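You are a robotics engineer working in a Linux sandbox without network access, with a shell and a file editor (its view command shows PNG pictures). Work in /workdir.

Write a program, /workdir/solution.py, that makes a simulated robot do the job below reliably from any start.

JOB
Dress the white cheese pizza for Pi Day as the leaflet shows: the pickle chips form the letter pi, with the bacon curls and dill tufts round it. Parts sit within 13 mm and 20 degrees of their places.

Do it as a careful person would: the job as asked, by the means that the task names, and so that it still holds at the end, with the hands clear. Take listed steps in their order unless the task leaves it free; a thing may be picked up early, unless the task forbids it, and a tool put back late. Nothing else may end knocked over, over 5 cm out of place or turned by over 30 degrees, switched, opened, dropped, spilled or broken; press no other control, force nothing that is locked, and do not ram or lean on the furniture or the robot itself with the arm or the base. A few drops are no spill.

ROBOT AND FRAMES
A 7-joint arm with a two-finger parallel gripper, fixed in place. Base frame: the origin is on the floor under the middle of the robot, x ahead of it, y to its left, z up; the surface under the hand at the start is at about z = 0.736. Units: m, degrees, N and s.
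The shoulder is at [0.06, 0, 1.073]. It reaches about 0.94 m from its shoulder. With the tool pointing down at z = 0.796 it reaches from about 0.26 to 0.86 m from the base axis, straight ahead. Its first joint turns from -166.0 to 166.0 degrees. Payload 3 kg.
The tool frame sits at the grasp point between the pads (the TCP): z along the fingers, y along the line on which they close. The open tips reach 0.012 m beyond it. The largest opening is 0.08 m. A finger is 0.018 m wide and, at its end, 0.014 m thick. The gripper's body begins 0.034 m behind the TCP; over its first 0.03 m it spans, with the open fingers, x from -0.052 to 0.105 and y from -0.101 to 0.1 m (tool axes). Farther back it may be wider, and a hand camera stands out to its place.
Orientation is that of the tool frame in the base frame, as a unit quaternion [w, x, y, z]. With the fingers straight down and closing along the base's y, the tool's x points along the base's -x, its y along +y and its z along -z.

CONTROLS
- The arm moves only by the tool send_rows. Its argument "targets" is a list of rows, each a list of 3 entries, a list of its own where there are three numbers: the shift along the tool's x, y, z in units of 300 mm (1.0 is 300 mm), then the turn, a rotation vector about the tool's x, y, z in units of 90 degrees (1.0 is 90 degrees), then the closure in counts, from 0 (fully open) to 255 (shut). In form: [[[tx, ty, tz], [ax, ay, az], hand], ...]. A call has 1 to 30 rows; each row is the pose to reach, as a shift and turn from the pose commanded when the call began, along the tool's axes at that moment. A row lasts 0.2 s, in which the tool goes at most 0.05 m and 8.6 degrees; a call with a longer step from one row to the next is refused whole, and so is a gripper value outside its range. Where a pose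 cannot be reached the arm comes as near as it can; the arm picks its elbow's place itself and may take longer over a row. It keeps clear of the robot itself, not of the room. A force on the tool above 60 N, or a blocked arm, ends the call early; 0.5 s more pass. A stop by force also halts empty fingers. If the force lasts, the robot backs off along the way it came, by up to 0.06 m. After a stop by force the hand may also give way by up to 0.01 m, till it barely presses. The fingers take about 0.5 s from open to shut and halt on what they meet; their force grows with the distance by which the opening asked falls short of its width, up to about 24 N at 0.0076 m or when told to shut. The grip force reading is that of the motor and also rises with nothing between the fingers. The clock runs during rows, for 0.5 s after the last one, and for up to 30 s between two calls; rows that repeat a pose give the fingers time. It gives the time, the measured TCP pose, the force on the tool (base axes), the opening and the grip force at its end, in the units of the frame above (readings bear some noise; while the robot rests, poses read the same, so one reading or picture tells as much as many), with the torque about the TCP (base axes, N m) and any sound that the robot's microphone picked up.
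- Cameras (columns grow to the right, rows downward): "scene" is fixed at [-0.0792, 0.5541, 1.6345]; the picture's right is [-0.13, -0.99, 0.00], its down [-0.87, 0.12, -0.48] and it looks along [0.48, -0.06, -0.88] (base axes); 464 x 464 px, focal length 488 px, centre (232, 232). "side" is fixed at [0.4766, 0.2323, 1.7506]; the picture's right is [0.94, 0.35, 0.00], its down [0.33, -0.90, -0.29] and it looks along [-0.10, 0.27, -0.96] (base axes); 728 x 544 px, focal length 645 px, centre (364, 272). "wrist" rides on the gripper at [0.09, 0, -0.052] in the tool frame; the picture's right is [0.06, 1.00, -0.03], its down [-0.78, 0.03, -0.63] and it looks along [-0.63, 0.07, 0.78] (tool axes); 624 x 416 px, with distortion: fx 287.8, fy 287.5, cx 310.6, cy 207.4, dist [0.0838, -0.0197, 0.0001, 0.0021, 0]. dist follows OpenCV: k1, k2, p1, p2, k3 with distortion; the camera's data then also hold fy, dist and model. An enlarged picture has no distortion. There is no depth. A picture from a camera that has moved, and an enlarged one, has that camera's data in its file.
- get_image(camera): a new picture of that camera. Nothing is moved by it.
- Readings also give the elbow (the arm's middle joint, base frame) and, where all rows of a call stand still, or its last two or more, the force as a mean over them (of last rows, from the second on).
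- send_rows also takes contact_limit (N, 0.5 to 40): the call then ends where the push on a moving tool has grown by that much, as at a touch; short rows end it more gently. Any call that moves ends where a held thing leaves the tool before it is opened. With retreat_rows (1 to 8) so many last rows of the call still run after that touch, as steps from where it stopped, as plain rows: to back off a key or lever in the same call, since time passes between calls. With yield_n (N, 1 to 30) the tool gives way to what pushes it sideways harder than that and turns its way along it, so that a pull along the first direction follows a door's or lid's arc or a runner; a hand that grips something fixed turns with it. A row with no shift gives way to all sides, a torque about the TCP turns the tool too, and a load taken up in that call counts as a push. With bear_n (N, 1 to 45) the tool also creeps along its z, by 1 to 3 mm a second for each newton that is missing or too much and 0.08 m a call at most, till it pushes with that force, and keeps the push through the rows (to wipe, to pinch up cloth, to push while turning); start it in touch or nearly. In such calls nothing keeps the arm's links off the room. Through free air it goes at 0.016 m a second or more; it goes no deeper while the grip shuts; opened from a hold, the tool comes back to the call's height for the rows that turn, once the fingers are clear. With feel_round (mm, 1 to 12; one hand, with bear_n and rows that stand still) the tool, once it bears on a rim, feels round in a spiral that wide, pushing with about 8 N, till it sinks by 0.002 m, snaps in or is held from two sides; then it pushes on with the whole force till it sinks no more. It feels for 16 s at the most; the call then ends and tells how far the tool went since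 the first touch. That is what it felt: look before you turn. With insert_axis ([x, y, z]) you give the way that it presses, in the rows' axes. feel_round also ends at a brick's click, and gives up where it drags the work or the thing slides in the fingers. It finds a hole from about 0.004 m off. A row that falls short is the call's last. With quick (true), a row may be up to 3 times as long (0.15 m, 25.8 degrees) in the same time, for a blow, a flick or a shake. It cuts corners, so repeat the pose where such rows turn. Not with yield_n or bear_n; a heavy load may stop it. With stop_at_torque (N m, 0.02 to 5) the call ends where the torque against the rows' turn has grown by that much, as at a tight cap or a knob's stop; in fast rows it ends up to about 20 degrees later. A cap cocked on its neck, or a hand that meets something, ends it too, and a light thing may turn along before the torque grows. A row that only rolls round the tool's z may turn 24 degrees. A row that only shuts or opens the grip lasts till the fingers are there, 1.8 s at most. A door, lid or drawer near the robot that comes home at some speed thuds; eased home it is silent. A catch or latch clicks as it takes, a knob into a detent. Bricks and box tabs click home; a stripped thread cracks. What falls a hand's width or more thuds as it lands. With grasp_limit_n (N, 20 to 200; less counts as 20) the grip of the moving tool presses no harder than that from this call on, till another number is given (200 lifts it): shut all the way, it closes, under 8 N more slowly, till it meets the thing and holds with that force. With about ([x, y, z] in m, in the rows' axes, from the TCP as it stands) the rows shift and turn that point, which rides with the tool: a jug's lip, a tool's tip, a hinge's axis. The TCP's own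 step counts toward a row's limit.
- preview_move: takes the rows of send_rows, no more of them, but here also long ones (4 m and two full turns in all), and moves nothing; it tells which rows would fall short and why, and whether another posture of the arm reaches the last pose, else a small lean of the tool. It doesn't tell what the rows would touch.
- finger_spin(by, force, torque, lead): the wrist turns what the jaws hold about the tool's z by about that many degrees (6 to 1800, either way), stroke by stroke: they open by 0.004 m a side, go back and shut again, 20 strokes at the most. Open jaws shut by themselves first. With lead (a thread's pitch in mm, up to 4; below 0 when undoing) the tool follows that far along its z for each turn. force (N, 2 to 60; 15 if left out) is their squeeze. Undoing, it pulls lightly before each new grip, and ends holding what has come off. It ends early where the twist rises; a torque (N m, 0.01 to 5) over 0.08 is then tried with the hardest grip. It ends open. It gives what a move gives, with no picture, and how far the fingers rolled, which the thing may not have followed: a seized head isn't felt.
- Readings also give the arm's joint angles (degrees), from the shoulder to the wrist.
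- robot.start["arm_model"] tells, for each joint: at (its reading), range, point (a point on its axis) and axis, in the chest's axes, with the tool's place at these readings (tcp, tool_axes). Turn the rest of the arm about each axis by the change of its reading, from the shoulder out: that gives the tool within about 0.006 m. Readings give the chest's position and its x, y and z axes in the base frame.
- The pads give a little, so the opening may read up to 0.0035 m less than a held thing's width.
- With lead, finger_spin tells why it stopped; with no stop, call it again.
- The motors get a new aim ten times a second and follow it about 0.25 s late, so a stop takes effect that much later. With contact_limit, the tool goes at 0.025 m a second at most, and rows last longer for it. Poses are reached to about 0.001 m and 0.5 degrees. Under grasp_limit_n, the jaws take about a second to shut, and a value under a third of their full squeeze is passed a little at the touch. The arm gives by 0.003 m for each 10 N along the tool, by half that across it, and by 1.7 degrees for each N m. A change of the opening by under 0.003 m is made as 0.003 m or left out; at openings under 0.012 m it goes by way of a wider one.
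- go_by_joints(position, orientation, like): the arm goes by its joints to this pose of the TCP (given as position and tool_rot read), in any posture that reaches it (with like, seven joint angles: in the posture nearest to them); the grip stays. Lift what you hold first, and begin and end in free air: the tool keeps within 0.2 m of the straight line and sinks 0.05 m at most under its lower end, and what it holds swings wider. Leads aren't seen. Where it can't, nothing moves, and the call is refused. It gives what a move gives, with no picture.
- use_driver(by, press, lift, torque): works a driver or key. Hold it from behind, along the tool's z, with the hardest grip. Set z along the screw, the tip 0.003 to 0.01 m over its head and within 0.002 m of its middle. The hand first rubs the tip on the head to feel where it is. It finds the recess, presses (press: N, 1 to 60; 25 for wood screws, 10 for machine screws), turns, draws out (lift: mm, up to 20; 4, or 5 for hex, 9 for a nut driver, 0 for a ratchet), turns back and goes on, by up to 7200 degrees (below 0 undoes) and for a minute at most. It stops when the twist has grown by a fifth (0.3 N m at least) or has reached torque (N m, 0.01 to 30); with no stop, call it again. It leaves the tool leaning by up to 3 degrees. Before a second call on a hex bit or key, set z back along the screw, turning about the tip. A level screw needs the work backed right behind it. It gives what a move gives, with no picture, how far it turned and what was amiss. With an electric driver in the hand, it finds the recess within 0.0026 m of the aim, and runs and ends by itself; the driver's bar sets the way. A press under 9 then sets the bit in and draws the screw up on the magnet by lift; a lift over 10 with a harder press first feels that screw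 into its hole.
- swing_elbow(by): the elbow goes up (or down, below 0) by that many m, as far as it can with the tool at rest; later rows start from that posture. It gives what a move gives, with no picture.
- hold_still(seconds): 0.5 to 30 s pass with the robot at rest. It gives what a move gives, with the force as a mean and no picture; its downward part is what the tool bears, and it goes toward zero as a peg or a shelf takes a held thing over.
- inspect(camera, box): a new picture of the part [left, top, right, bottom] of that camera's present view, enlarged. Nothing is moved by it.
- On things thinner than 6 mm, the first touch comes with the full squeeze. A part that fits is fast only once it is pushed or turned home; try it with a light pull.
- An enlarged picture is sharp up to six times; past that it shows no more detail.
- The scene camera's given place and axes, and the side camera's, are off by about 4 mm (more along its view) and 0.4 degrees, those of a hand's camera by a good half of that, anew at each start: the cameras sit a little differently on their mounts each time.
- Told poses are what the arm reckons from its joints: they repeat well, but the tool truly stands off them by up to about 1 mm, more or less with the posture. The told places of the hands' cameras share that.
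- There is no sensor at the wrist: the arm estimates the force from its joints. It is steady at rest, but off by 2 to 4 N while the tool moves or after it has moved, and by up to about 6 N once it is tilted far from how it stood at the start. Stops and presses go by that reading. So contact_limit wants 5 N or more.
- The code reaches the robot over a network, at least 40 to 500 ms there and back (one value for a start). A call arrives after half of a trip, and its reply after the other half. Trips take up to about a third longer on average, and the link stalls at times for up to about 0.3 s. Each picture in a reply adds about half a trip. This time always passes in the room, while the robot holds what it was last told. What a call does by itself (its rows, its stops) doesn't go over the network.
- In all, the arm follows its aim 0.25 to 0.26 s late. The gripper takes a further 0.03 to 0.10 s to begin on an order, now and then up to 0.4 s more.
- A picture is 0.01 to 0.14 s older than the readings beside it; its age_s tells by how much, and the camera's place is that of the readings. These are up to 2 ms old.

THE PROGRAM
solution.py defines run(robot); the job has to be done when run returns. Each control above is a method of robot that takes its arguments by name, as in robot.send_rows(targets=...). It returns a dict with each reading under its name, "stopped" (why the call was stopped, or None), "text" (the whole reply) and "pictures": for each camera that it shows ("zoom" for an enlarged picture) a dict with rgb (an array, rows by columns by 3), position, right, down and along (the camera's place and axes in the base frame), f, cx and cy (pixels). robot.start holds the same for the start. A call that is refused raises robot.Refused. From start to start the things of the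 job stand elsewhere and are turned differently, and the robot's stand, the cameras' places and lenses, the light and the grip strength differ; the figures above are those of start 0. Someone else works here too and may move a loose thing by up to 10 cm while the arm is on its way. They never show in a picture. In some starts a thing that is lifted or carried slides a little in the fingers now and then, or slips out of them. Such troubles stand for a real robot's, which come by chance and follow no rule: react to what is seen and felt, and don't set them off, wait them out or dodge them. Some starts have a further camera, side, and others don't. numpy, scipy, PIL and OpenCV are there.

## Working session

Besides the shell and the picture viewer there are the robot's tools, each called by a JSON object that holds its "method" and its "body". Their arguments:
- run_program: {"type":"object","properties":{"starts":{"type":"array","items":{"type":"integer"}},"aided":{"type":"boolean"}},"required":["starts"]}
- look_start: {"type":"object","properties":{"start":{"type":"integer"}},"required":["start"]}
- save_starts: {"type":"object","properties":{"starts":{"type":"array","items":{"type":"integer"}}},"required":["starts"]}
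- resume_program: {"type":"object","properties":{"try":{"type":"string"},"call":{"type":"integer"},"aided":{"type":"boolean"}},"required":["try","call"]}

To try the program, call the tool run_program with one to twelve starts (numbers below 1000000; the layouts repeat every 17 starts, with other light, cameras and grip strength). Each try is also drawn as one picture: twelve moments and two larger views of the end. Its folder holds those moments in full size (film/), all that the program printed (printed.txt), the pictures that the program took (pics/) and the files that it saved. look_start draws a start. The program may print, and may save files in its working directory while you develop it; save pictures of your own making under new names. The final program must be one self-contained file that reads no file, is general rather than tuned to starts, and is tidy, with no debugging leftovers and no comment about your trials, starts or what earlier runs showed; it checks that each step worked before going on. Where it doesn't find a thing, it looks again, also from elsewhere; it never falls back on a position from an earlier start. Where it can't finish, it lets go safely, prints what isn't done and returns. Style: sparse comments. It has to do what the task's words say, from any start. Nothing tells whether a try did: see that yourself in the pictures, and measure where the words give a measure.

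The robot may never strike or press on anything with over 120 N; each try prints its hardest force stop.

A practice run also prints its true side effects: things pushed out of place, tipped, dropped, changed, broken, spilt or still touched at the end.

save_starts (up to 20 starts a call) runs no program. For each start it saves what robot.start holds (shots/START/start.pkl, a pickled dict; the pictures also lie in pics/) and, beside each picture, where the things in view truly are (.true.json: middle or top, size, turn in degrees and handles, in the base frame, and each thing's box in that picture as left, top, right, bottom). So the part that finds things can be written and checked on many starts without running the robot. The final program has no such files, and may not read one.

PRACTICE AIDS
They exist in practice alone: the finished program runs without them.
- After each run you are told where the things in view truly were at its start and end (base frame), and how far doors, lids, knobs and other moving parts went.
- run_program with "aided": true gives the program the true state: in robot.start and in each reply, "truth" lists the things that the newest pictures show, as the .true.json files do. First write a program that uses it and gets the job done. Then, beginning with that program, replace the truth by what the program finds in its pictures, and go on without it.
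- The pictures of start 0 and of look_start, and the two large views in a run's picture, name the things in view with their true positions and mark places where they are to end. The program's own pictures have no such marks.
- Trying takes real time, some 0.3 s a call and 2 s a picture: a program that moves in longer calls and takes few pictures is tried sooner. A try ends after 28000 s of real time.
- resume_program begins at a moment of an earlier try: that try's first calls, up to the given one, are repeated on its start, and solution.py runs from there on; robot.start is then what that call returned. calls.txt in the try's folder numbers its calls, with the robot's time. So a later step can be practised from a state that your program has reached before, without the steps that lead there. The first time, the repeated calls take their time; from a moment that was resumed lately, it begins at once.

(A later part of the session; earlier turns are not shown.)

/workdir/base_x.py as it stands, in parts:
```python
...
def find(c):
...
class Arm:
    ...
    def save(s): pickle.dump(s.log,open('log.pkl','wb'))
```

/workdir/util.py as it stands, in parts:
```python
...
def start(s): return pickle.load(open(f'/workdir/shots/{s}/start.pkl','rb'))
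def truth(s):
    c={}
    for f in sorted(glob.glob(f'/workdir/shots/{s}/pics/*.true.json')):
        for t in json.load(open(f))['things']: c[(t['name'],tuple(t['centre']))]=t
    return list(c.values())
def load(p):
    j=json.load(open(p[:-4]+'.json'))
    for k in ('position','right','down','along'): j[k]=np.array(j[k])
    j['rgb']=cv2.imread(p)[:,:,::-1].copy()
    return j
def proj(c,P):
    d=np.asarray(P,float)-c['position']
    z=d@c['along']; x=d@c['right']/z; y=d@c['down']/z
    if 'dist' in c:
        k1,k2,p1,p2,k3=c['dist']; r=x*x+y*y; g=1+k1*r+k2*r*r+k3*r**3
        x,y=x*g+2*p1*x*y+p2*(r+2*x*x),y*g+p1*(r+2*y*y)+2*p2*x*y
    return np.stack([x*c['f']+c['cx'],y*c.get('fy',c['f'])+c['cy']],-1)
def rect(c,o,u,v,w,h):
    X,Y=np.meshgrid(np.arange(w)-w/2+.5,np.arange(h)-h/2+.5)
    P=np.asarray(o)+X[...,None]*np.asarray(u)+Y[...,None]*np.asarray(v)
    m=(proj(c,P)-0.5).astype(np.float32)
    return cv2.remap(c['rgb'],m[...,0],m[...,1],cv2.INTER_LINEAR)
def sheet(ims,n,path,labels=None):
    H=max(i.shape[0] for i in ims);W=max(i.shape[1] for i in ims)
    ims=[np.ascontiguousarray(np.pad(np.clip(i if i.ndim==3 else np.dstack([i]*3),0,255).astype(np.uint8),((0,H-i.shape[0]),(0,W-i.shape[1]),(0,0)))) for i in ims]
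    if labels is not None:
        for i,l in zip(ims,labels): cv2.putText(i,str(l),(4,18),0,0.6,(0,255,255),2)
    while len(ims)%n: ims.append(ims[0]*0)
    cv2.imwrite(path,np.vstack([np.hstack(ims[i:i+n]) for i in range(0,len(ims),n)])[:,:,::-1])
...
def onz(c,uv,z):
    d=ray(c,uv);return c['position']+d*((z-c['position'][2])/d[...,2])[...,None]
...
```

{"method": "run_program", "body": {"starts": [0,1,2,3], "aided": true}}

```text
start 0: the program ran to its end; ended at 30 s after 28 calls; force stops 0; side effects: none; picture: runs/007_start0/film.png
truly, at the start (base frame, m): pickle chip middle [0.251, 0.586, 0.749], turned -31.0 degrees; pickle chip middle [0.205, 0.617, 0.749], turned -79.0 degrees; pickle chip middle [0.162, 0.648, 0.749], turned 161.0 degrees; pickle chip middle [0.123, 0.68, 0.749], turned -132.0 degrees; pickle chip middle [0.283, 0.631, 0.749], turned 107.0 degrees; pickle chip middle [0.24, 0.66, 0.749], turned -39.0 degrees; pickle chip middle [0.196, 0.691, 0.749], turned -17.0 degrees; pickle chip middle [0.153, 0.726, 0.749], turned 167.0 degrees; pickle chip middle [0.315, 0.674, 0.749], turned -135.0 degrees; pickle chip middle [0.273, 0.705, 0.749], turned 150.0 degrees; pickle chip middle [0.228, 0.734, 0.749], turned -35.0 degrees; pickle chip middle [0.185, 0.767, 0.749], turned -100.0 degrees; pickle chip middle [0.347, 0.715, 0.749], turned -163.0 degrees; bacon curl middle [0.656, 0.318, 0.751], turned -23.0 degrees; bacon curl middle [0.644, 0.358, 0.751], turned 22.0 degrees; bacon curl middle [0.692, 0.418, 0.751], turned 179.0 degrees
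truly, at the end (base frame, m): pickle chip middle [0.251, 0.586, 0.749], turned -31.0 degrees; pickle chip middle [0.205, 0.617, 0.749], turned -79.0 degrees; pickle chip middle [0.162, 0.648, 0.749], turned 161.0 degrees; pickle chip middle [0.123, 0.68, 0.749], turned -132.0 degrees; pickle chip middle [0.283, 0.631, 0.749], turned 107.0 degrees; pickle chip middle [0.24, 0.66, 0.749], turned -39.0 degrees; pickle chip middle [0.196, 0.691, 0.749], turned -17.0 degrees; pickle chip middle [0.153, 0.726, 0.749], turned 167.0 degrees; pickle chip middle [0.315, 0.674, 0.749], turned -135.0 degrees; pickle chip middle [0.273, 0.705, 0.749], turned 150.0 degrees; pickle chip middle [0.228, 0.734, 0.749], turned -35.0 degrees; pickle chip middle [0.185, 0.767, 0.749], turned -100.0 degrees; pickle chip middle [0.347, 0.715, 0.749], turned -163.0 degrees; bacon curl middle [0.656, 0.318, 0.751], turned -23.0 degrees; bacon curl middle [0.644, 0.358, 0.751], turned 22.0 degrees; bacon curl middle [0.692, 0.418, 0.751], turned 179.0 degrees

start 1: the program ran to its end; ended at 27 s after 28 calls; force stops 0; side effects: none; picture: runs/007_start1/film.png
truly, at the start (base frame, m): pickle chip middle [0.249, 0.598, 0.759], turned -31.0 degrees; pickle chip middle [0.204, 0.628, 0.759], turned -78.0 degrees; pickle chip middle [0.161, 0.659, 0.759], turned 161.0 degrees; pickle chip middle [0.122, 0.691, 0.759], turned -132.0 degrees; pickle chip middle [0.281, 0.643, 0.759], turned 107.0 degrees; pickle chip middle [0.238, 0.671, 0.759], turned -39.0 degrees; pickle chip middle [0.194, 0.702, 0.759], turned -16.0 degrees; pickle chip middle [0.152, 0.737, 0.759], turned 167.0 degrees; pickle chip middle [0.313, 0.685, 0.759], turned -135.0 degrees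; pickle chip middle [0.271, 0.716, 0.759], turned 150.0 degrees; pickle chip middle [0.226, 0.745, 0.759], turned -35.0 degrees; pickle chip middle [0.183, 0.778, 0.759], turned -99.0 degrees; pickle chip middle [0.344, 0.726, 0.759], turned -163.0 degrees; bacon curl middle [0.595, 0.25, 0.762], turned -27.0 degrees; bacon curl middle [0.635, 0.25, 0.762], turned -61.0 degrees; bacon curl middle [0.705, 0.317, 0.762], turned 167.0 degrees
truly, at the end (base frame, m): pickle chip middle [0.249, 0.598, 0.759], turned -31.0 degrees; pickle chip middle [0.204, 0.628, 0.759], turned -78.0 degrees; pickle chip middle [0.161, 0.659, 0.759], turned 161.0 degrees; pickle chip middle [0.122, 0.691, 0.759], turned -132.0 degrees; pickle chip middle [0.281, 0.643, 0.759], turned 107.0 degrees; pickle chip middle [0.238, 0.671, 0.759], turned -39.0 degrees; pickle chip middle [0.194, 0.702, 0.759], turned -16.0 degrees; pickle chip middle [0.152, 0.737, 0.759], turned 167.0 degrees; pickle chip middle [0.313, 0.685, 0.759], turned -135.0 degrees; pickle chip middle [0.271, 0.716, 0.759], turned 150.0 degrees; pickle chip middle [0.226, 0.745, 0.759], turned -35.0 degrees; pickle chip middle [0.183, 0.778, 0.759], turned -99.0 degrees; pickle chip middle [0.344, 0.726, 0.759], turned -163.0 degrees; bacon curl middle [0.595, 0.25, 0.762], turned -27.0 degrees; bacon curl middle [0.635, 0.25, 0.762], turned -61.0 degrees; bacon curl middle [0.705, 0.317, 0.762], turned 167.0 degrees

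start 2: the program ran to its end; ended at 23 s after 28 calls; force stops 0; side effects: none; picture: runs/007_start2/film.png
truly, at the start (base frame, m): pickle chip middle [0.275, 0.597, 0.752], turned -28.0 degrees; pickle chip middle [0.228, 0.625, 0.752], turned -76.0 degrees; pickle chip middle [0.184, 0.654, 0.752], turned 164.0 degrees; pickle chip middle [0.143, 0.685, 0.752], turned -129.0 degrees; pickle chip middle [0.304, 0.643, 0.752], turned 109.0 degrees; pickle chip middle [0.26, 0.67, 0.752], turned -36.0 degrees; pickle chip middle [0.215, 0.699, 0.752], turned -14.0 degrees; pickle chip middle [0.172, 0.732, 0.752], turned 169.0 degrees; pickle chip middle [0.335, 0.687, 0.752], turned -132.0 degrees; pickle chip middle [0.291, 0.716, 0.752], turned 153.0 degrees; pickle chip middle [0.245, 0.743, 0.752], turned -33.0 degrees; pickle chip middle [0.201, 0.774, 0.752], turned -97.0 degrees; pickle chip middle [0.364, 0.73, 0.752], turned -160.0 degrees; bacon curl middle [0.674, 0.342, 0.755], turned -110.0 degrees; bacon curl middle [0.702, 0.384, 0.755], turned 114.0 degrees; bacon curl middle [0.782, 0.416, 0.755], turned -116.0 degrees
truly, at the end (base frame, m): pickle chip middle [0.275, 0.597, 0.752], turned -28.0 degrees; pickle chip middle [0.228, 0.625, 0.752], turned -76.0 degrees; pickle chip middle [0.184, 0.654, 0.752], turned 164.0 degrees; pickle chip middle [0.143, 0.685, 0.752], turned -129.0 degrees; pickle chip middle [0.304, 0.643, 0.752], turned 109.0 degrees; pickle chip middle [0.26, 0.67, 0.752], turned -36.0 degrees; pickle chip middle [0.215, 0.699, 0.752], turned -14.0 degrees; pickle chip middle [0.172, 0.732, 0.752], turned 169.0 degrees; pickle chip middle [0.335, 0.687, 0.752], turned -132.0 degrees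; pickle chip middle [0.291, 0.716, 0.752], turned 153.0 degrees; pickle chip middle [0.245, 0.743, 0.752], turned -33.0 degrees; pickle chip middle [0.201, 0.774, 0.752], turned -97.0 degrees; pickle chip middle [0.364, 0.73, 0.752], turned -160.0 degrees; bacon curl middle [0.674, 0.342, 0.755], turned -110.0 degrees; bacon curl middle [0.702, 0.384, 0.755], turned 114.0 degrees; bacon curl middle [0.782, 0.416, 0.755], turned -116.0 degrees

start 3: the program ran to its end; ended at 37 s after 28 calls; force stops 0; side effects: none; picture: runs/007_start3/film.png
truly, at the start (base frame, m): pickle chip middle [0.294, 0.597, 0.757], turned -37.0 degrees; pickle chip middle [0.246, 0.637, 0.757], turned -84.0 degrees; pickle chip middle [0.202, 0.677, 0.757], turned 155.0 degrees; pickle chip middle [0.162, 0.718, 0.757], turned -138.0 degrees; pickle chip middle [0.335, 0.644, 0.757], turned 101.0 degrees; pickle chip middle [0.29, 0.682, 0.757], turned -45.0 degrees; pickle chip middle [0.244, 0.722, 0.757], turned -22.0 degrees; pickle chip middle [0.201, 0.766, 0.757], turned 161.0 degrees; pickle chip middle [0.377, 0.688, 0.757], turned -141.0 degrees; pickle chip middle [0.333, 0.728, 0.757], turned 144.0 degrees; pickle chip middle [0.286, 0.766, 0.757], turned -41.0 degrees; pickle chip middle [0.241, 0.808, 0.757], turned -106.0 degrees; pickle chip middle [0.417, 0.731, 0.757], turned -169.0 degrees; bacon curl middle [0.704, 0.275, 0.76], turned -156.0 degrees; bacon curl middle [0.734, 0.302, 0.76], turned 3.0 degrees; bacon curl middle [0.764, 0.367, 0.76], turned -90.0 degrees
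truly, at the end (base frame, m): pickle chip middle [0.294, 0.597, 0.757], turned -37.0 degrees; pickle chip middle [0.246, 0.637, 0.757], turned -84.0 degrees; pickle chip middle [0.202, 0.677, 0.757], turned 155.0 degrees; pickle chip middle [0.162, 0.718, 0.757], turned -138.0 degrees; pickle chip middle [0.335, 0.644, 0.757], turned 101.0 degrees; pickle chip middle [0.29, 0.682, 0.757], turned -45.0 degrees; pickle chip middle [0.244, 0.722, 0.757], turned -22.0 degrees; pickle chip middle [0.201, 0.766, 0.757], turned 161.0 degrees; pickle chip middle [0.377, 0.688, 0.757], turned -141.0 degrees; pickle chip middle [0.333, 0.728, 0.757], turned 144.0 degrees; pickle chip middle [0.286, 0.766, 0.757], turned -41.0 degrees; pickle chip middle [0.241, 0.808, 0.757], turned -106.0 degrees; pickle chip middle [0.417, 0.731, 0.757], turned -169.0 degrees; bacon curl middle [0.704, 0.275, 0.76], turned -156.0 degrees; bacon curl middle [0.734, 0.302, 0.76], turned 3.0 degrees; bacon curl middle [0.764, 0.367, 0.76], turned -90.0 degrees
```

```bash
cd /workdir; python3 -c "
from util import *
for s in (1,):
    L=pickle.load(open(f'runs/007_start{s}/log.pkl','rb'))
    L=[l for i,l in enumerate(L) if i not in (2,4,13,14,15)]
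    sheet([cv2.resize(l[1]['rgb'],None,fx=.85,fy=.85,interpolation=cv2.INTER_AREA) for l in L],3,f'v/a{s}.png',[l[0] for l in L])
    for l in L: print(l[0],l[1]['rgb'].shape,l[1]['f'],l[1]['cx'],l[1]['cy'])
"
```

```text
over (414, 624, 3) 240.8 303.0 203.8
overz (414, 624, 3) 755.6 309.7 256.3
scenez (464, 464, 3) 1403.6 202.3 232.0
farp (414, 624, 3) 1072.5 -150.1 326.8
scenep (464, 464, 3) 2011.9 406.0 469.8
farb (414, 624, 3) 985.1 847.6 358.9
sceneb (464, 464, 3) 1284.2 93.8 -101.2
leafz (414, 624, 3) 459.8 310.6 234.0
plan (414, 624, 3) 987.6 548.0 379.3
topz (414, 624, 3) 623.6 344.8 242.0
tile (414, 624, 3) 1086.9 509.2 105.1
hover (414, 624, 3) 240.8 303.0 203.8
hoverz (414, 624, 3) 561.4 313.8 96.9
hover (414, 624, 3) 240.8 303.0 203.8
hoverz (414, 624, 3) 561.1 314.8 99.3
```

View /workdir/v/a1.png

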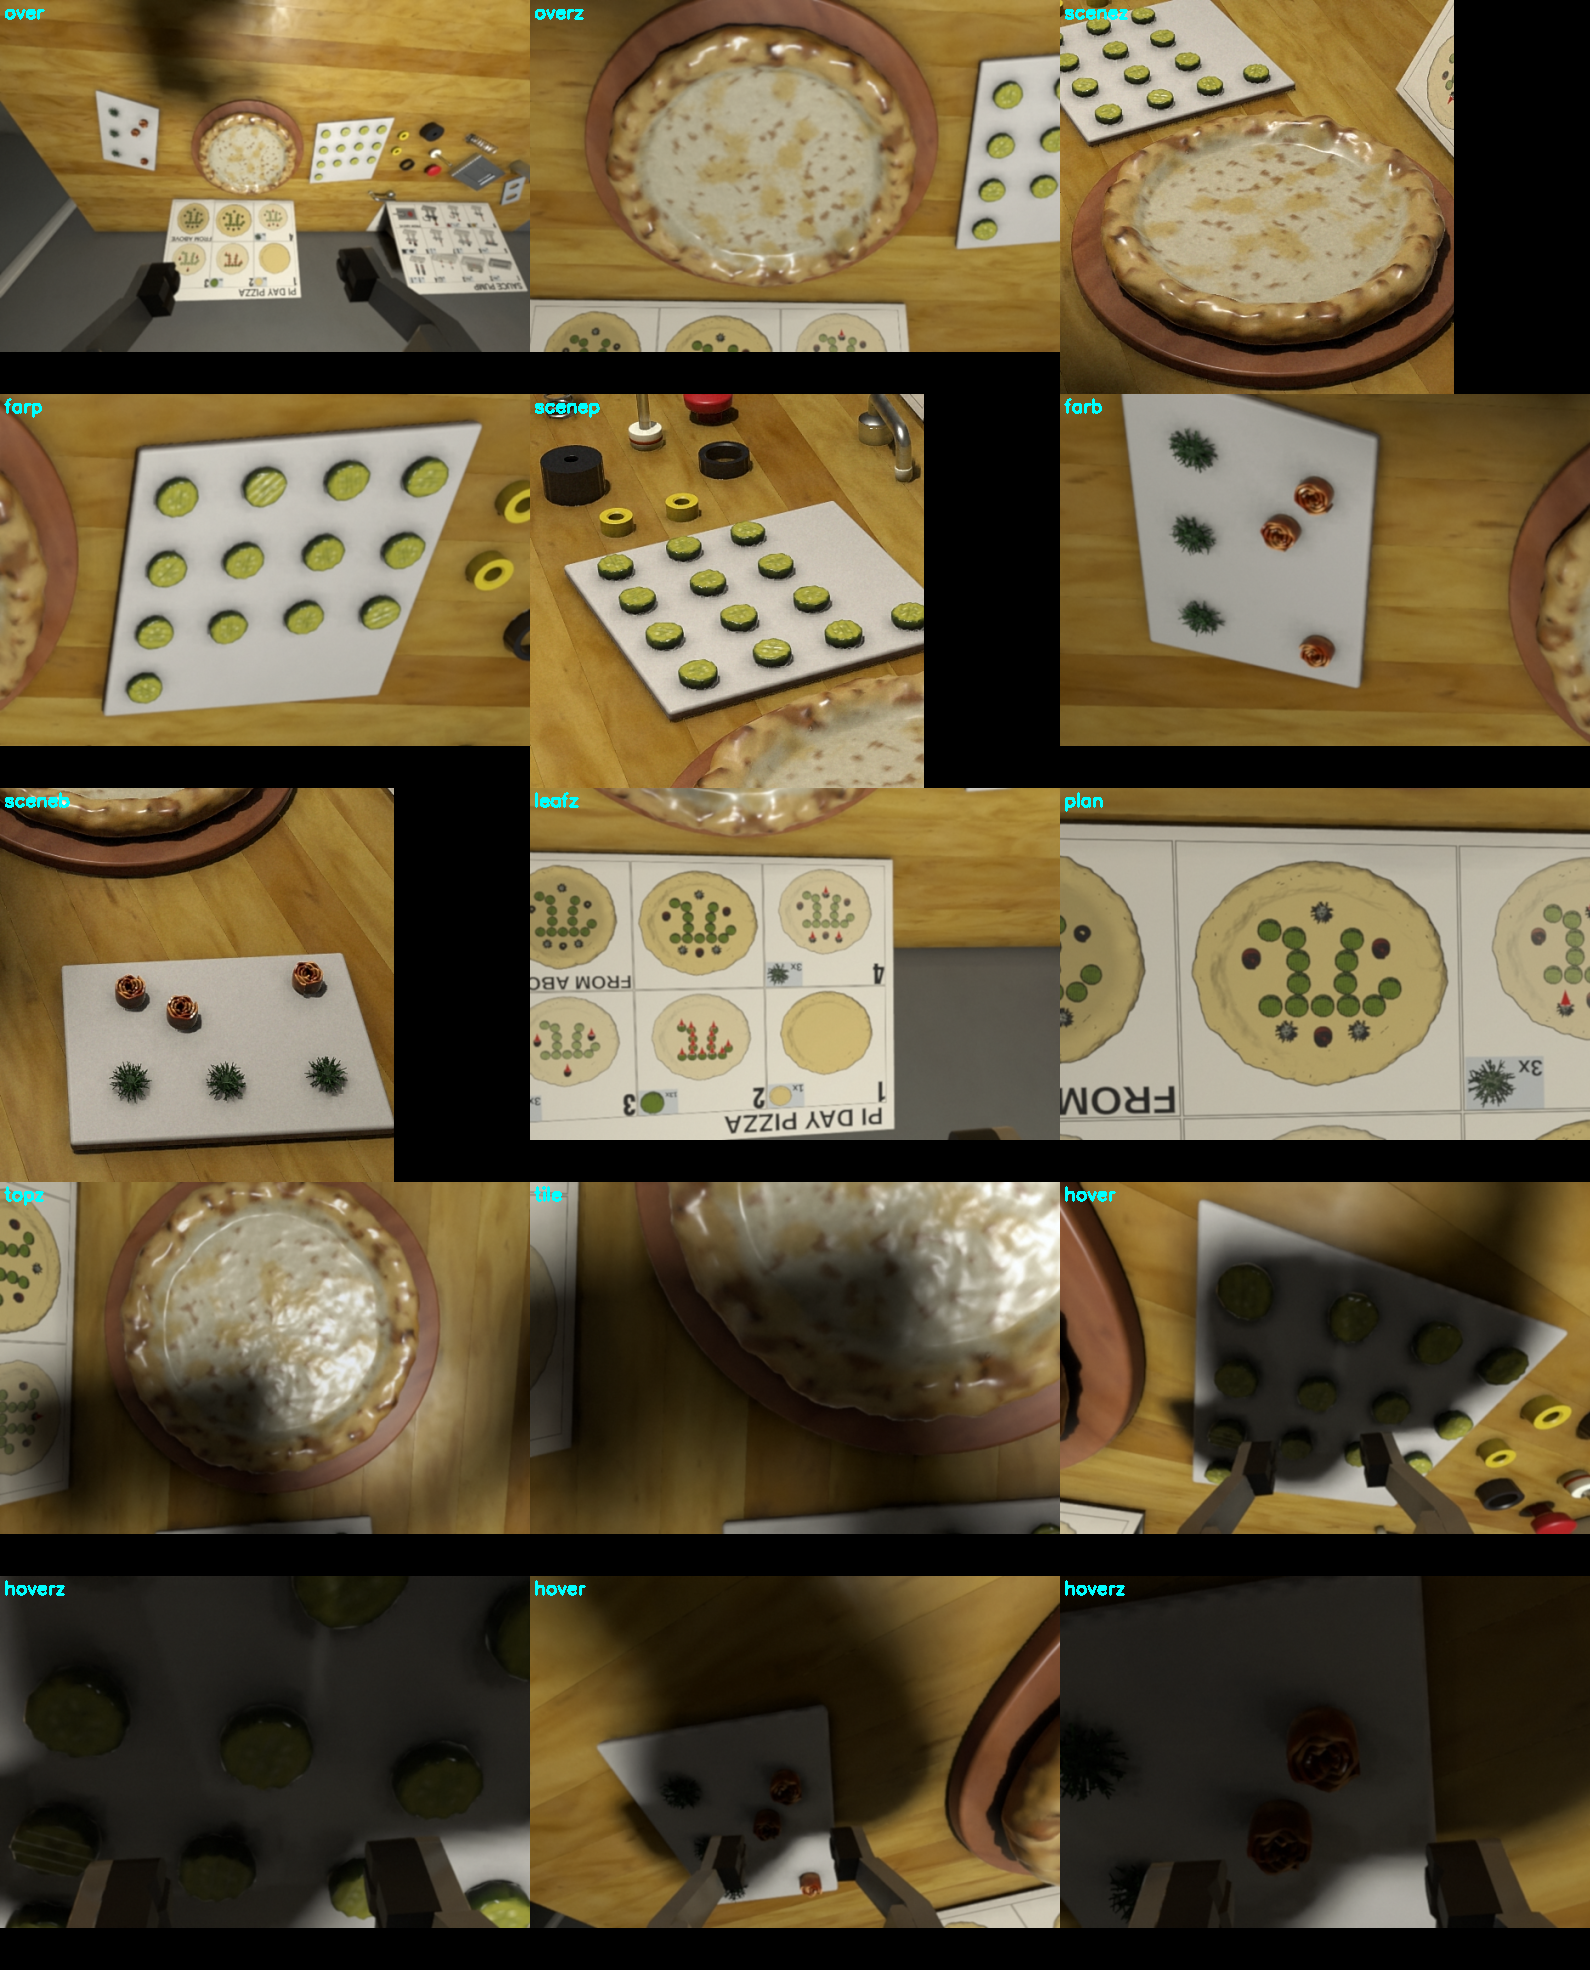

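```bash
cd /workdir; cat > t_outline.py <<'E'
from util import *
from scipy.optimize import least_squares
from scipy import ndimage as ni
def getlog(r): return pickle.load(open(f'runs/{r}/log.pkl','rb'))
L=getlog('006_start0'); D={l[0]:l[1] for l in L}
c=D['leaf']
g=c['rgb'].min(2); m=(g>90).astype(np.uint8)
cs=max(cv2.findContours(m,cv2.RETR_EXTERNAL,cv2.CHAIN_APPROX_NONE)[0],key=cv2.contourArea)
q=cv2.approxPolyDP(cv2.convexHull(cs),8,True)[:,0]+.5
print(q)
o=q[np.argsort(q[:,1])];bot=o[:2][np.argsort(-o[:2,0])];top=o[2:][np.argsort(-o[2:,0])]
def frame(x):
    u=np.array([np.cos(x[2]),np.sin(x[2]),0]);b=np.array([-u[1],u[0],0]);v=b*np.sin(x[3])+np.array([0,0,np.cos(x[3])])
    return np.array([x[0],x[1],.738]),u,v
def f(x):
    o,u,v=frame(x)
    return (proj(c,np.array([o,o+u*x[4],o+v*x[5],o+u*x[4]+v*x[5]]))-np.vstack([bot,top])).ravel()
r=least_squares(f,[.42,.85,-.7,.5,.39,.26]);print(r.x,np.degrees(r.x[2:4]),r.fun.round(2))
o,u,v=frame(r.x)
im=rect(D['plan'],o+u*r.x[4]*.82+v*.058,u*.00016,-v*.00016,800,800)
cv2.imwrite('v/plan0.png',im[:,:,::-1])
S=load('runs/002_start0/pics/004_zoom.png')
im2=rect(S,onz(S,(360,262),.765),u*.00042,np.cross(u,[0,0,1])*.00042,800,800)
sheet([im,im2],2,'v/a.png')
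E
python3 t_outline.py
```

```text
[[185.5  42.5]
 [468.5  63.5]
 [441.5 251.5]
 [192.5 245.5]]
[ 0.42254583  0.84467237 -0.69342918  0.48404358  0.39197744  0.28076483] [-39.73056548  27.7336544 ] [ 0.01  0.02  0.02 -0.02 -0.01 -0.18 -0.03  0.17]
```

View /workdir/v/a.png

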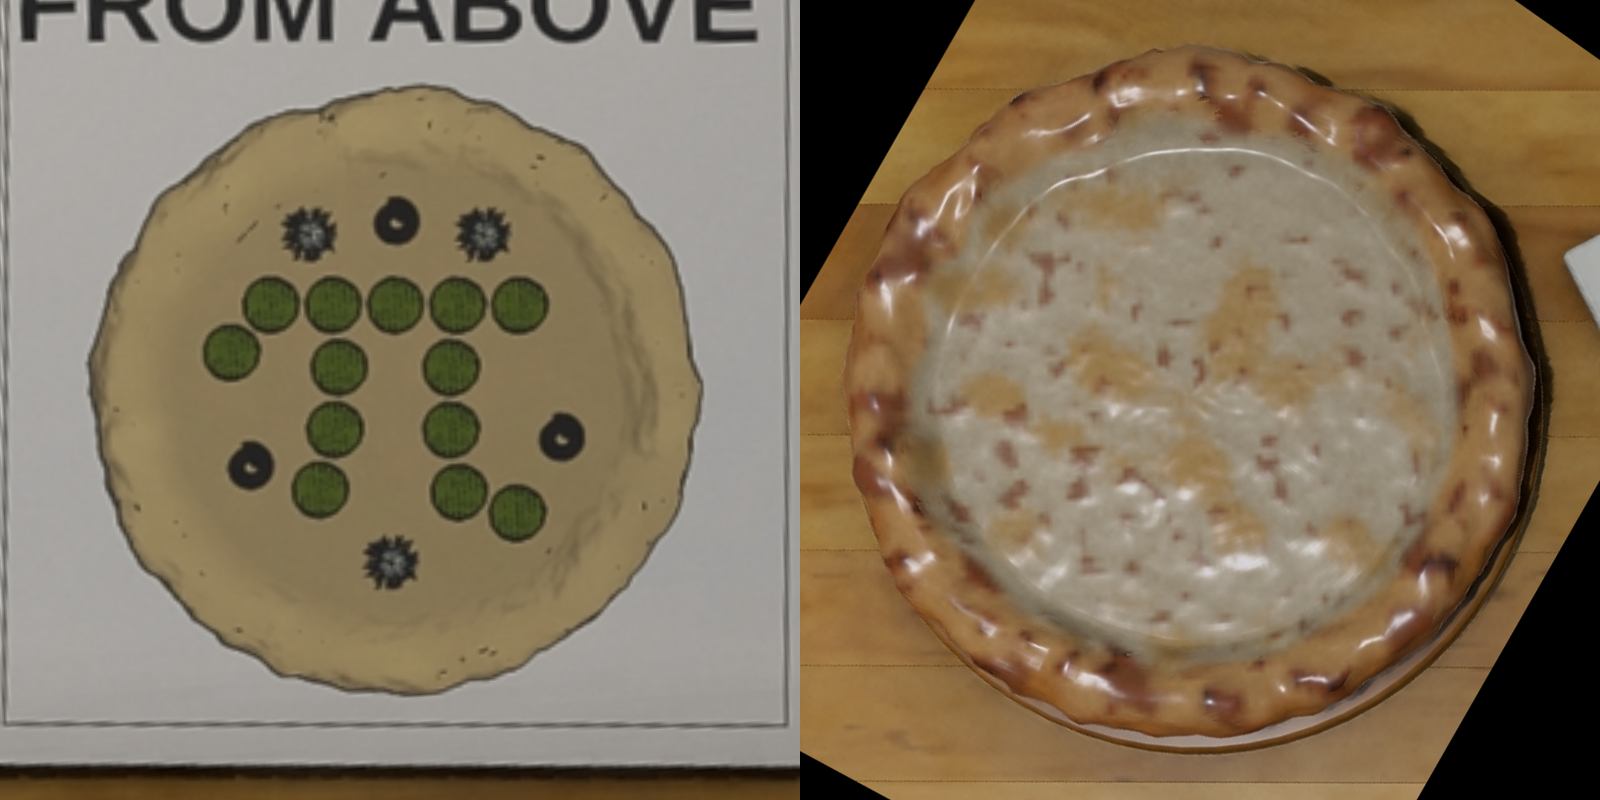

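```bash
cd /workdir; cat > t_outline2.py <<'E'
from util import *
from scipy.optimize import least_squares, minimize
from scipy import ndimage as ni
from scipy.signal import fftconvolve
def getlog(r): return pickle.load(open(f'runs/{r}/log.pkl','rb'))
im=cv2.imread('v/plan0.png')[:,:,::-1].astype(np.float32)
A=np.arange(360)*np.pi/180
cx,cy=395,390
for it in range(3):
    rr=np.arange(270,330,.5)
    pol=ni.map_coordinates(im[...,0],[cy-np.outer(np.sin(A),rr),cx+np.outer(np.cos(A),rr)],order=1)
    prof=rr[ni.gaussian_filter1d(pol,2,axis=1,order=1).argmax(1)]-1
    cx+=2*np.mean(prof*np.cos(A));cy-=2*np.mean(prof*np.sin(A))
print(cx,cy,prof.mean(),prof.std()); prof=ni.gaussian_filter1d(prof/prof.mean(),.7,mode='wrap')
print((abs(np.fft.rfft(prof))[:45]/180*143).round(2))
np.save('prof.npy',prof)
def edges(c,P,res=.0007,n=560):
    im=rect(c,P,[res,0,0],[0,res,0],n,n).astype(np.float32)
    ok=cv2.erode((im.sum(2)>0).astype(np.uint8),np.ones((9,9)))
    L=np.log(cv2.GaussianBlur(im,(0,0),1.0)+6)
    L=np.dstack([L.mean(2),2*(L[...,0]-L[...,1]),(L[...,1]-L[...,2])])
    g=(cv2.Sobel(L,-1,1,0)+1j*cv2.Sobel(L,-1,0,1))/8
    t=(g*g).sum(2)*ok
    t=t/np.sqrt(abs(t)+1e-9)
    return t/(cv2.GaussianBlur(abs(t),(0,0),4)+.01),im
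def match(t,res=.0007):
    out=[]
    for yaw in range(0,360,2):
        best=(-9,)
        for R in np.arange(.128,.16,.001):
            z=prof*np.exp(1j*(A+np.radians(yaw)))*R/res
            nn=(np.roll(z,-1)-np.roll(z,1));nn=-(nn/abs(nn))**2
            h=t.shape[0]//2;w=25
            acc=np.zeros((2*w,2*w),np.complex64)
            for p,q in zip(z[::2],np.conj(nn[::2])):
                y=h+int(round(p.imag));x=h+int(round(p.real))
                acc+=t[y-w:y+w,x-w:x+w]*np.complex64(q)
            acc=acc.real/180;i=np.unravel_index(acc.argmax(),acc.shape)
            best=max(best,(acc[i],yaw,R,i))
        out.append(best)
    sc=np.array([o[0] for o in out]);pk=[i for i in np.argsort(-sc) if sc[i]>=ni.maximum_filter1d(sc,7,mode='wrap')[i]][:3]
    return [(round(float(out[i][0]),2),out[i][1],round(float(out[i][2]),3)) for i in pk]
import base_x
if __name__=='__main__':
  ims=[]
  for s in range(4):
    L=getlog(f'007_start{s}'); D={l[0]:l[1] for l in L}
    P=base_x.find(D['topz'])
    for k in ('topz','sidez','overz'):
        t,im=edges(D[k],P); print(s,k,match(t.astype(np.complex64)),flush=True)
        if s<2: ims+=[abs(t)*100]
  sheet(ims,3,'v/a.png')
E
time python3 t_outline2.py
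```

```text
394.95344609561107 391.3290399655482 302.74444444444447 2.82498224620227
[2.86e+02 0.00e+00 7.80e-01 1.80e-01 3.90e-01 1.90e-01 3.90e-01 4.40e-01
 3.90e-01 3.10e-01 1.20e-01 4.10e-01 6.70e-01 4.20e-01 2.40e-01 3.50e-01
 4.90e-01 1.00e-01 2.90e-01 1.60e-01 2.90e-01 2.00e-01 1.90e-01 4.00e-02
 3.20e-01 1.80e-01 2.40e-01 7.00e-02 1.20e-01 1.40e-01 1.20e-01 3.00e-02
 1.10e-01 1.50e-01 8.00e-02 1.10e-01 1.00e-01 1.40e-01 3.00e-02 8.00e-02
 7.00e-02 6.00e-02 3.00e-02 8.00e-02 1.40e-01]
0 topz [(1.38, 324, 0.144), (1.04, 34, 0.144), (1.02, 354, 0.144)]
0 sidez [(1.3, 324, 0.144), (1.08, 202, 0.147), (1.07, 30, 0.146)]
0 overz [(0.87, 204, 0.146), (0.86, 28, 0.146), (0.85, 354, 0.146)]
1 topz [(1.13, 264, 0.145), (0.87, 196, 0.144), (0.86, 240, 0.145)]
1 sidez [(1.45, 264, 0.144), (1.09, 326, 0.144), (1.08, 236, 0.144)]
1 overz [(0.88, 198, 0.147), (0.87, 8, 0.147), (0.87, 264, 0.146)]
2 topz [(1.35, 356, 0.146), (1.05, 26, 0.146), (1.04, 266, 0.146)]
2 sidez [(1.63, 356, 0.145), (1.08, 292, 0.145), (1.07, 24, 0.145)]
2 overz [(0.93, 356, 0.148), (0.92, 20, 0.148), (0.9, 194, 0.148)]
3 topz [(1.47, 332, 0.145), (1.08, 242, 0.145), (1.06, 116, 0.144)]
3 sidez [(1.63, 332, 0.143), (1.17, 176, 0.142), (1.17, 150, 0.143)]
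3 overz [(1.05, 356, 0.147), (1.03, 330, 0.147), (1.03, 210, 0.147)]
real	1m14.131s
user	1m13.727s
sys	0m0.295s
```

View /workdir/v/a.png

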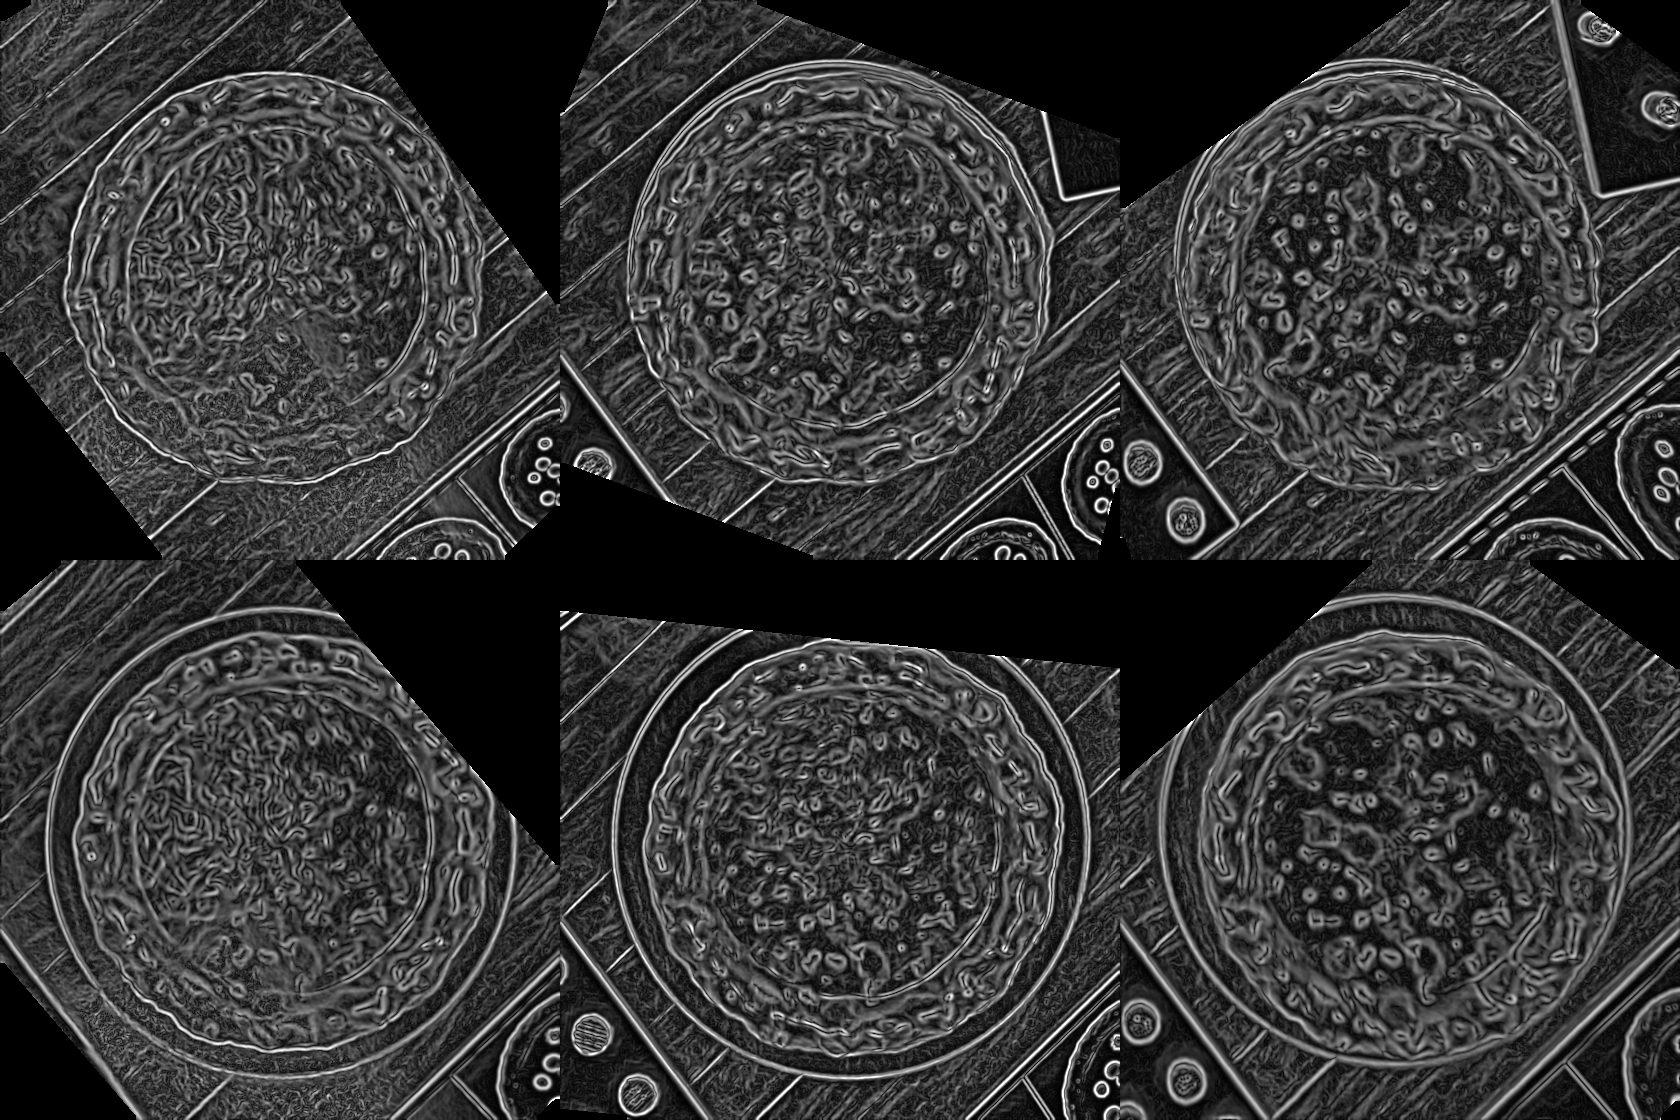

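```bash
cd /workdir; cat > t_dill.py <<'E'
from util import *
from scipy import ndimage as ni
ims=[];Ls=[]
for l in range(17):
    best=None
    for s in range(l,57,17):
        d=start(s);t=truth(s)
        b=np.mean([x['centre'] for x in t if x['name'][0]=='b'],0)
        im=rect(d['pictures']['side'],b,[.001,0,0],[0,-.001,0],300,300)
        f=cv2.GaussianBlur(im.astype(np.float32),(0,0),4)+5
        bg=cv2.medianBlur(im,51).astype(np.float32)+5
        q=np.log(f/bg); sc=np.minimum(-q[...,0]*.15,q[...,1]-q[...,0])*(abs(np.log(bg[...,0]/bg[...,2]))<.4)*(bg.min(2)>50)
        pk=np.argwhere((sc==ni.maximum_filter(sc,35))&(sc>.05)); pk=pk[np.argsort(-sc[tuple(pk.T)])][:3]
        if len(pk)==3 and (best is None or sc[tuple(pk[2])]>best[0]): best=(sc[tuple(pk[2])],im,pk,s)
    _,im,pk,s=best
    P=b[:2]+(pk[:,::-1]-149.5)*[.001,-.001]
    for p in pk: cv2.circle(im,(int(p[1]),int(p[0])),18,(255,0,255))
    dist=lambda n:np.sort([np.hypot(x['centre'][0]-.06,x['centre'][1]) for x in t if x['name'][0]==n])[-3:].round(3)
    print(l,'dill',np.sort(np.hypot(P[:,0]-.06,P[:,1])).round(3),'bacon',dist('b'),'chips',dist('p'),'z',t[0]['foot_top_z'][0])
    ims.append(im);Ls.append(l)
sheet(ims,6,'v/a.png',Ls)
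for th in range(0,60,5):
    a=np.radians(th);print(th,round(.088*np.cos(a)+.207*np.sin(a)+np.sqrt(.7194**2-(.312-.207*np.cos(a)+.088*np.sin(a))**2),3),end='; ')
E
python3 t_dill.py
```

```text
0 dill [0.717 0.76  0.805] bacon [0.676 0.685 0.758] chips [0.753 0.77  0.777] z 0.745
1 dill [0.6   0.664 0.728] bacon [0.591 0.627 0.719] chips [0.763 0.78  0.788] z 0.754
2 dill [0.718 0.779 0.844] bacon [0.703 0.748 0.833] chips [0.766 0.787 0.791] z 0.748
3 dill [0.728 0.786 0.845] bacon [0.7   0.739 0.794] chips [0.799 0.814 0.828] z 0.753
4 dill [0.708 0.754 0.801] bacon [0.649 0.706 0.769] chips [0.816 0.841 0.843] z 0.752
5 dill [0.709 0.773 0.841] bacon [0.693 0.756 0.837] chips [0.776 0.801 0.805] z 0.741
6 dill [0.595 0.655 0.719] bacon [0.566 0.642 0.676] chips [0.718 0.719 0.756] z 0.757
7 dill [0.736 0.788 0.843] bacon [0.708 0.751 0.798] chips [0.757 0.758 0.789] z 0.745
8 dill [0.633 0.692 0.753] bacon [0.609 0.673 0.729] chips [0.72  0.725 0.758] z 0.748
9 dill [0.761 0.804 0.85 ] bacon [0.717 0.772 0.783] chips [0.701 0.71  0.728] z 0.747
10 dill [0.748 0.803 0.863] bacon [0.726 0.778 0.851] chips [0.772 0.777 0.812] z 0.75
11 dill [0.652 0.714 0.779] bacon [0.664 0.713 0.756] chips [0.77  0.775 0.812] z 0.742
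12 dill [0.609 0.669 0.735] bacon [0.616 0.657 0.7  ] chips [0.784 0.788 0.816] z 0.755
13 dill [0.661 0.716 0.773] bacon [0.613 0.677 0.724] chips [0.71  0.714 0.747] z 0.742
14 dill [0.718 0.783 0.852] bacon [0.703 0.767 0.85 ] chips [0.741 0.758 0.768] z 0.741
15 dill [0.695 0.76  0.829] bacon [0.672 0.721 0.808] chips [0.764 0.768 0.804] z 0.742
16 dill [0.657 0.725 0.795] bacon [0.64  0.693 0.791] chips [0.719 0.74  0.747] z 0.741
0 0.8; 5 0.816; 10 0.831; 15 0.845; 20 0.858; 25 0.868; 30 0.877; 35 0.884; 40 0.889; 45 0.891; 50 0.891; 55 0.889; 
```

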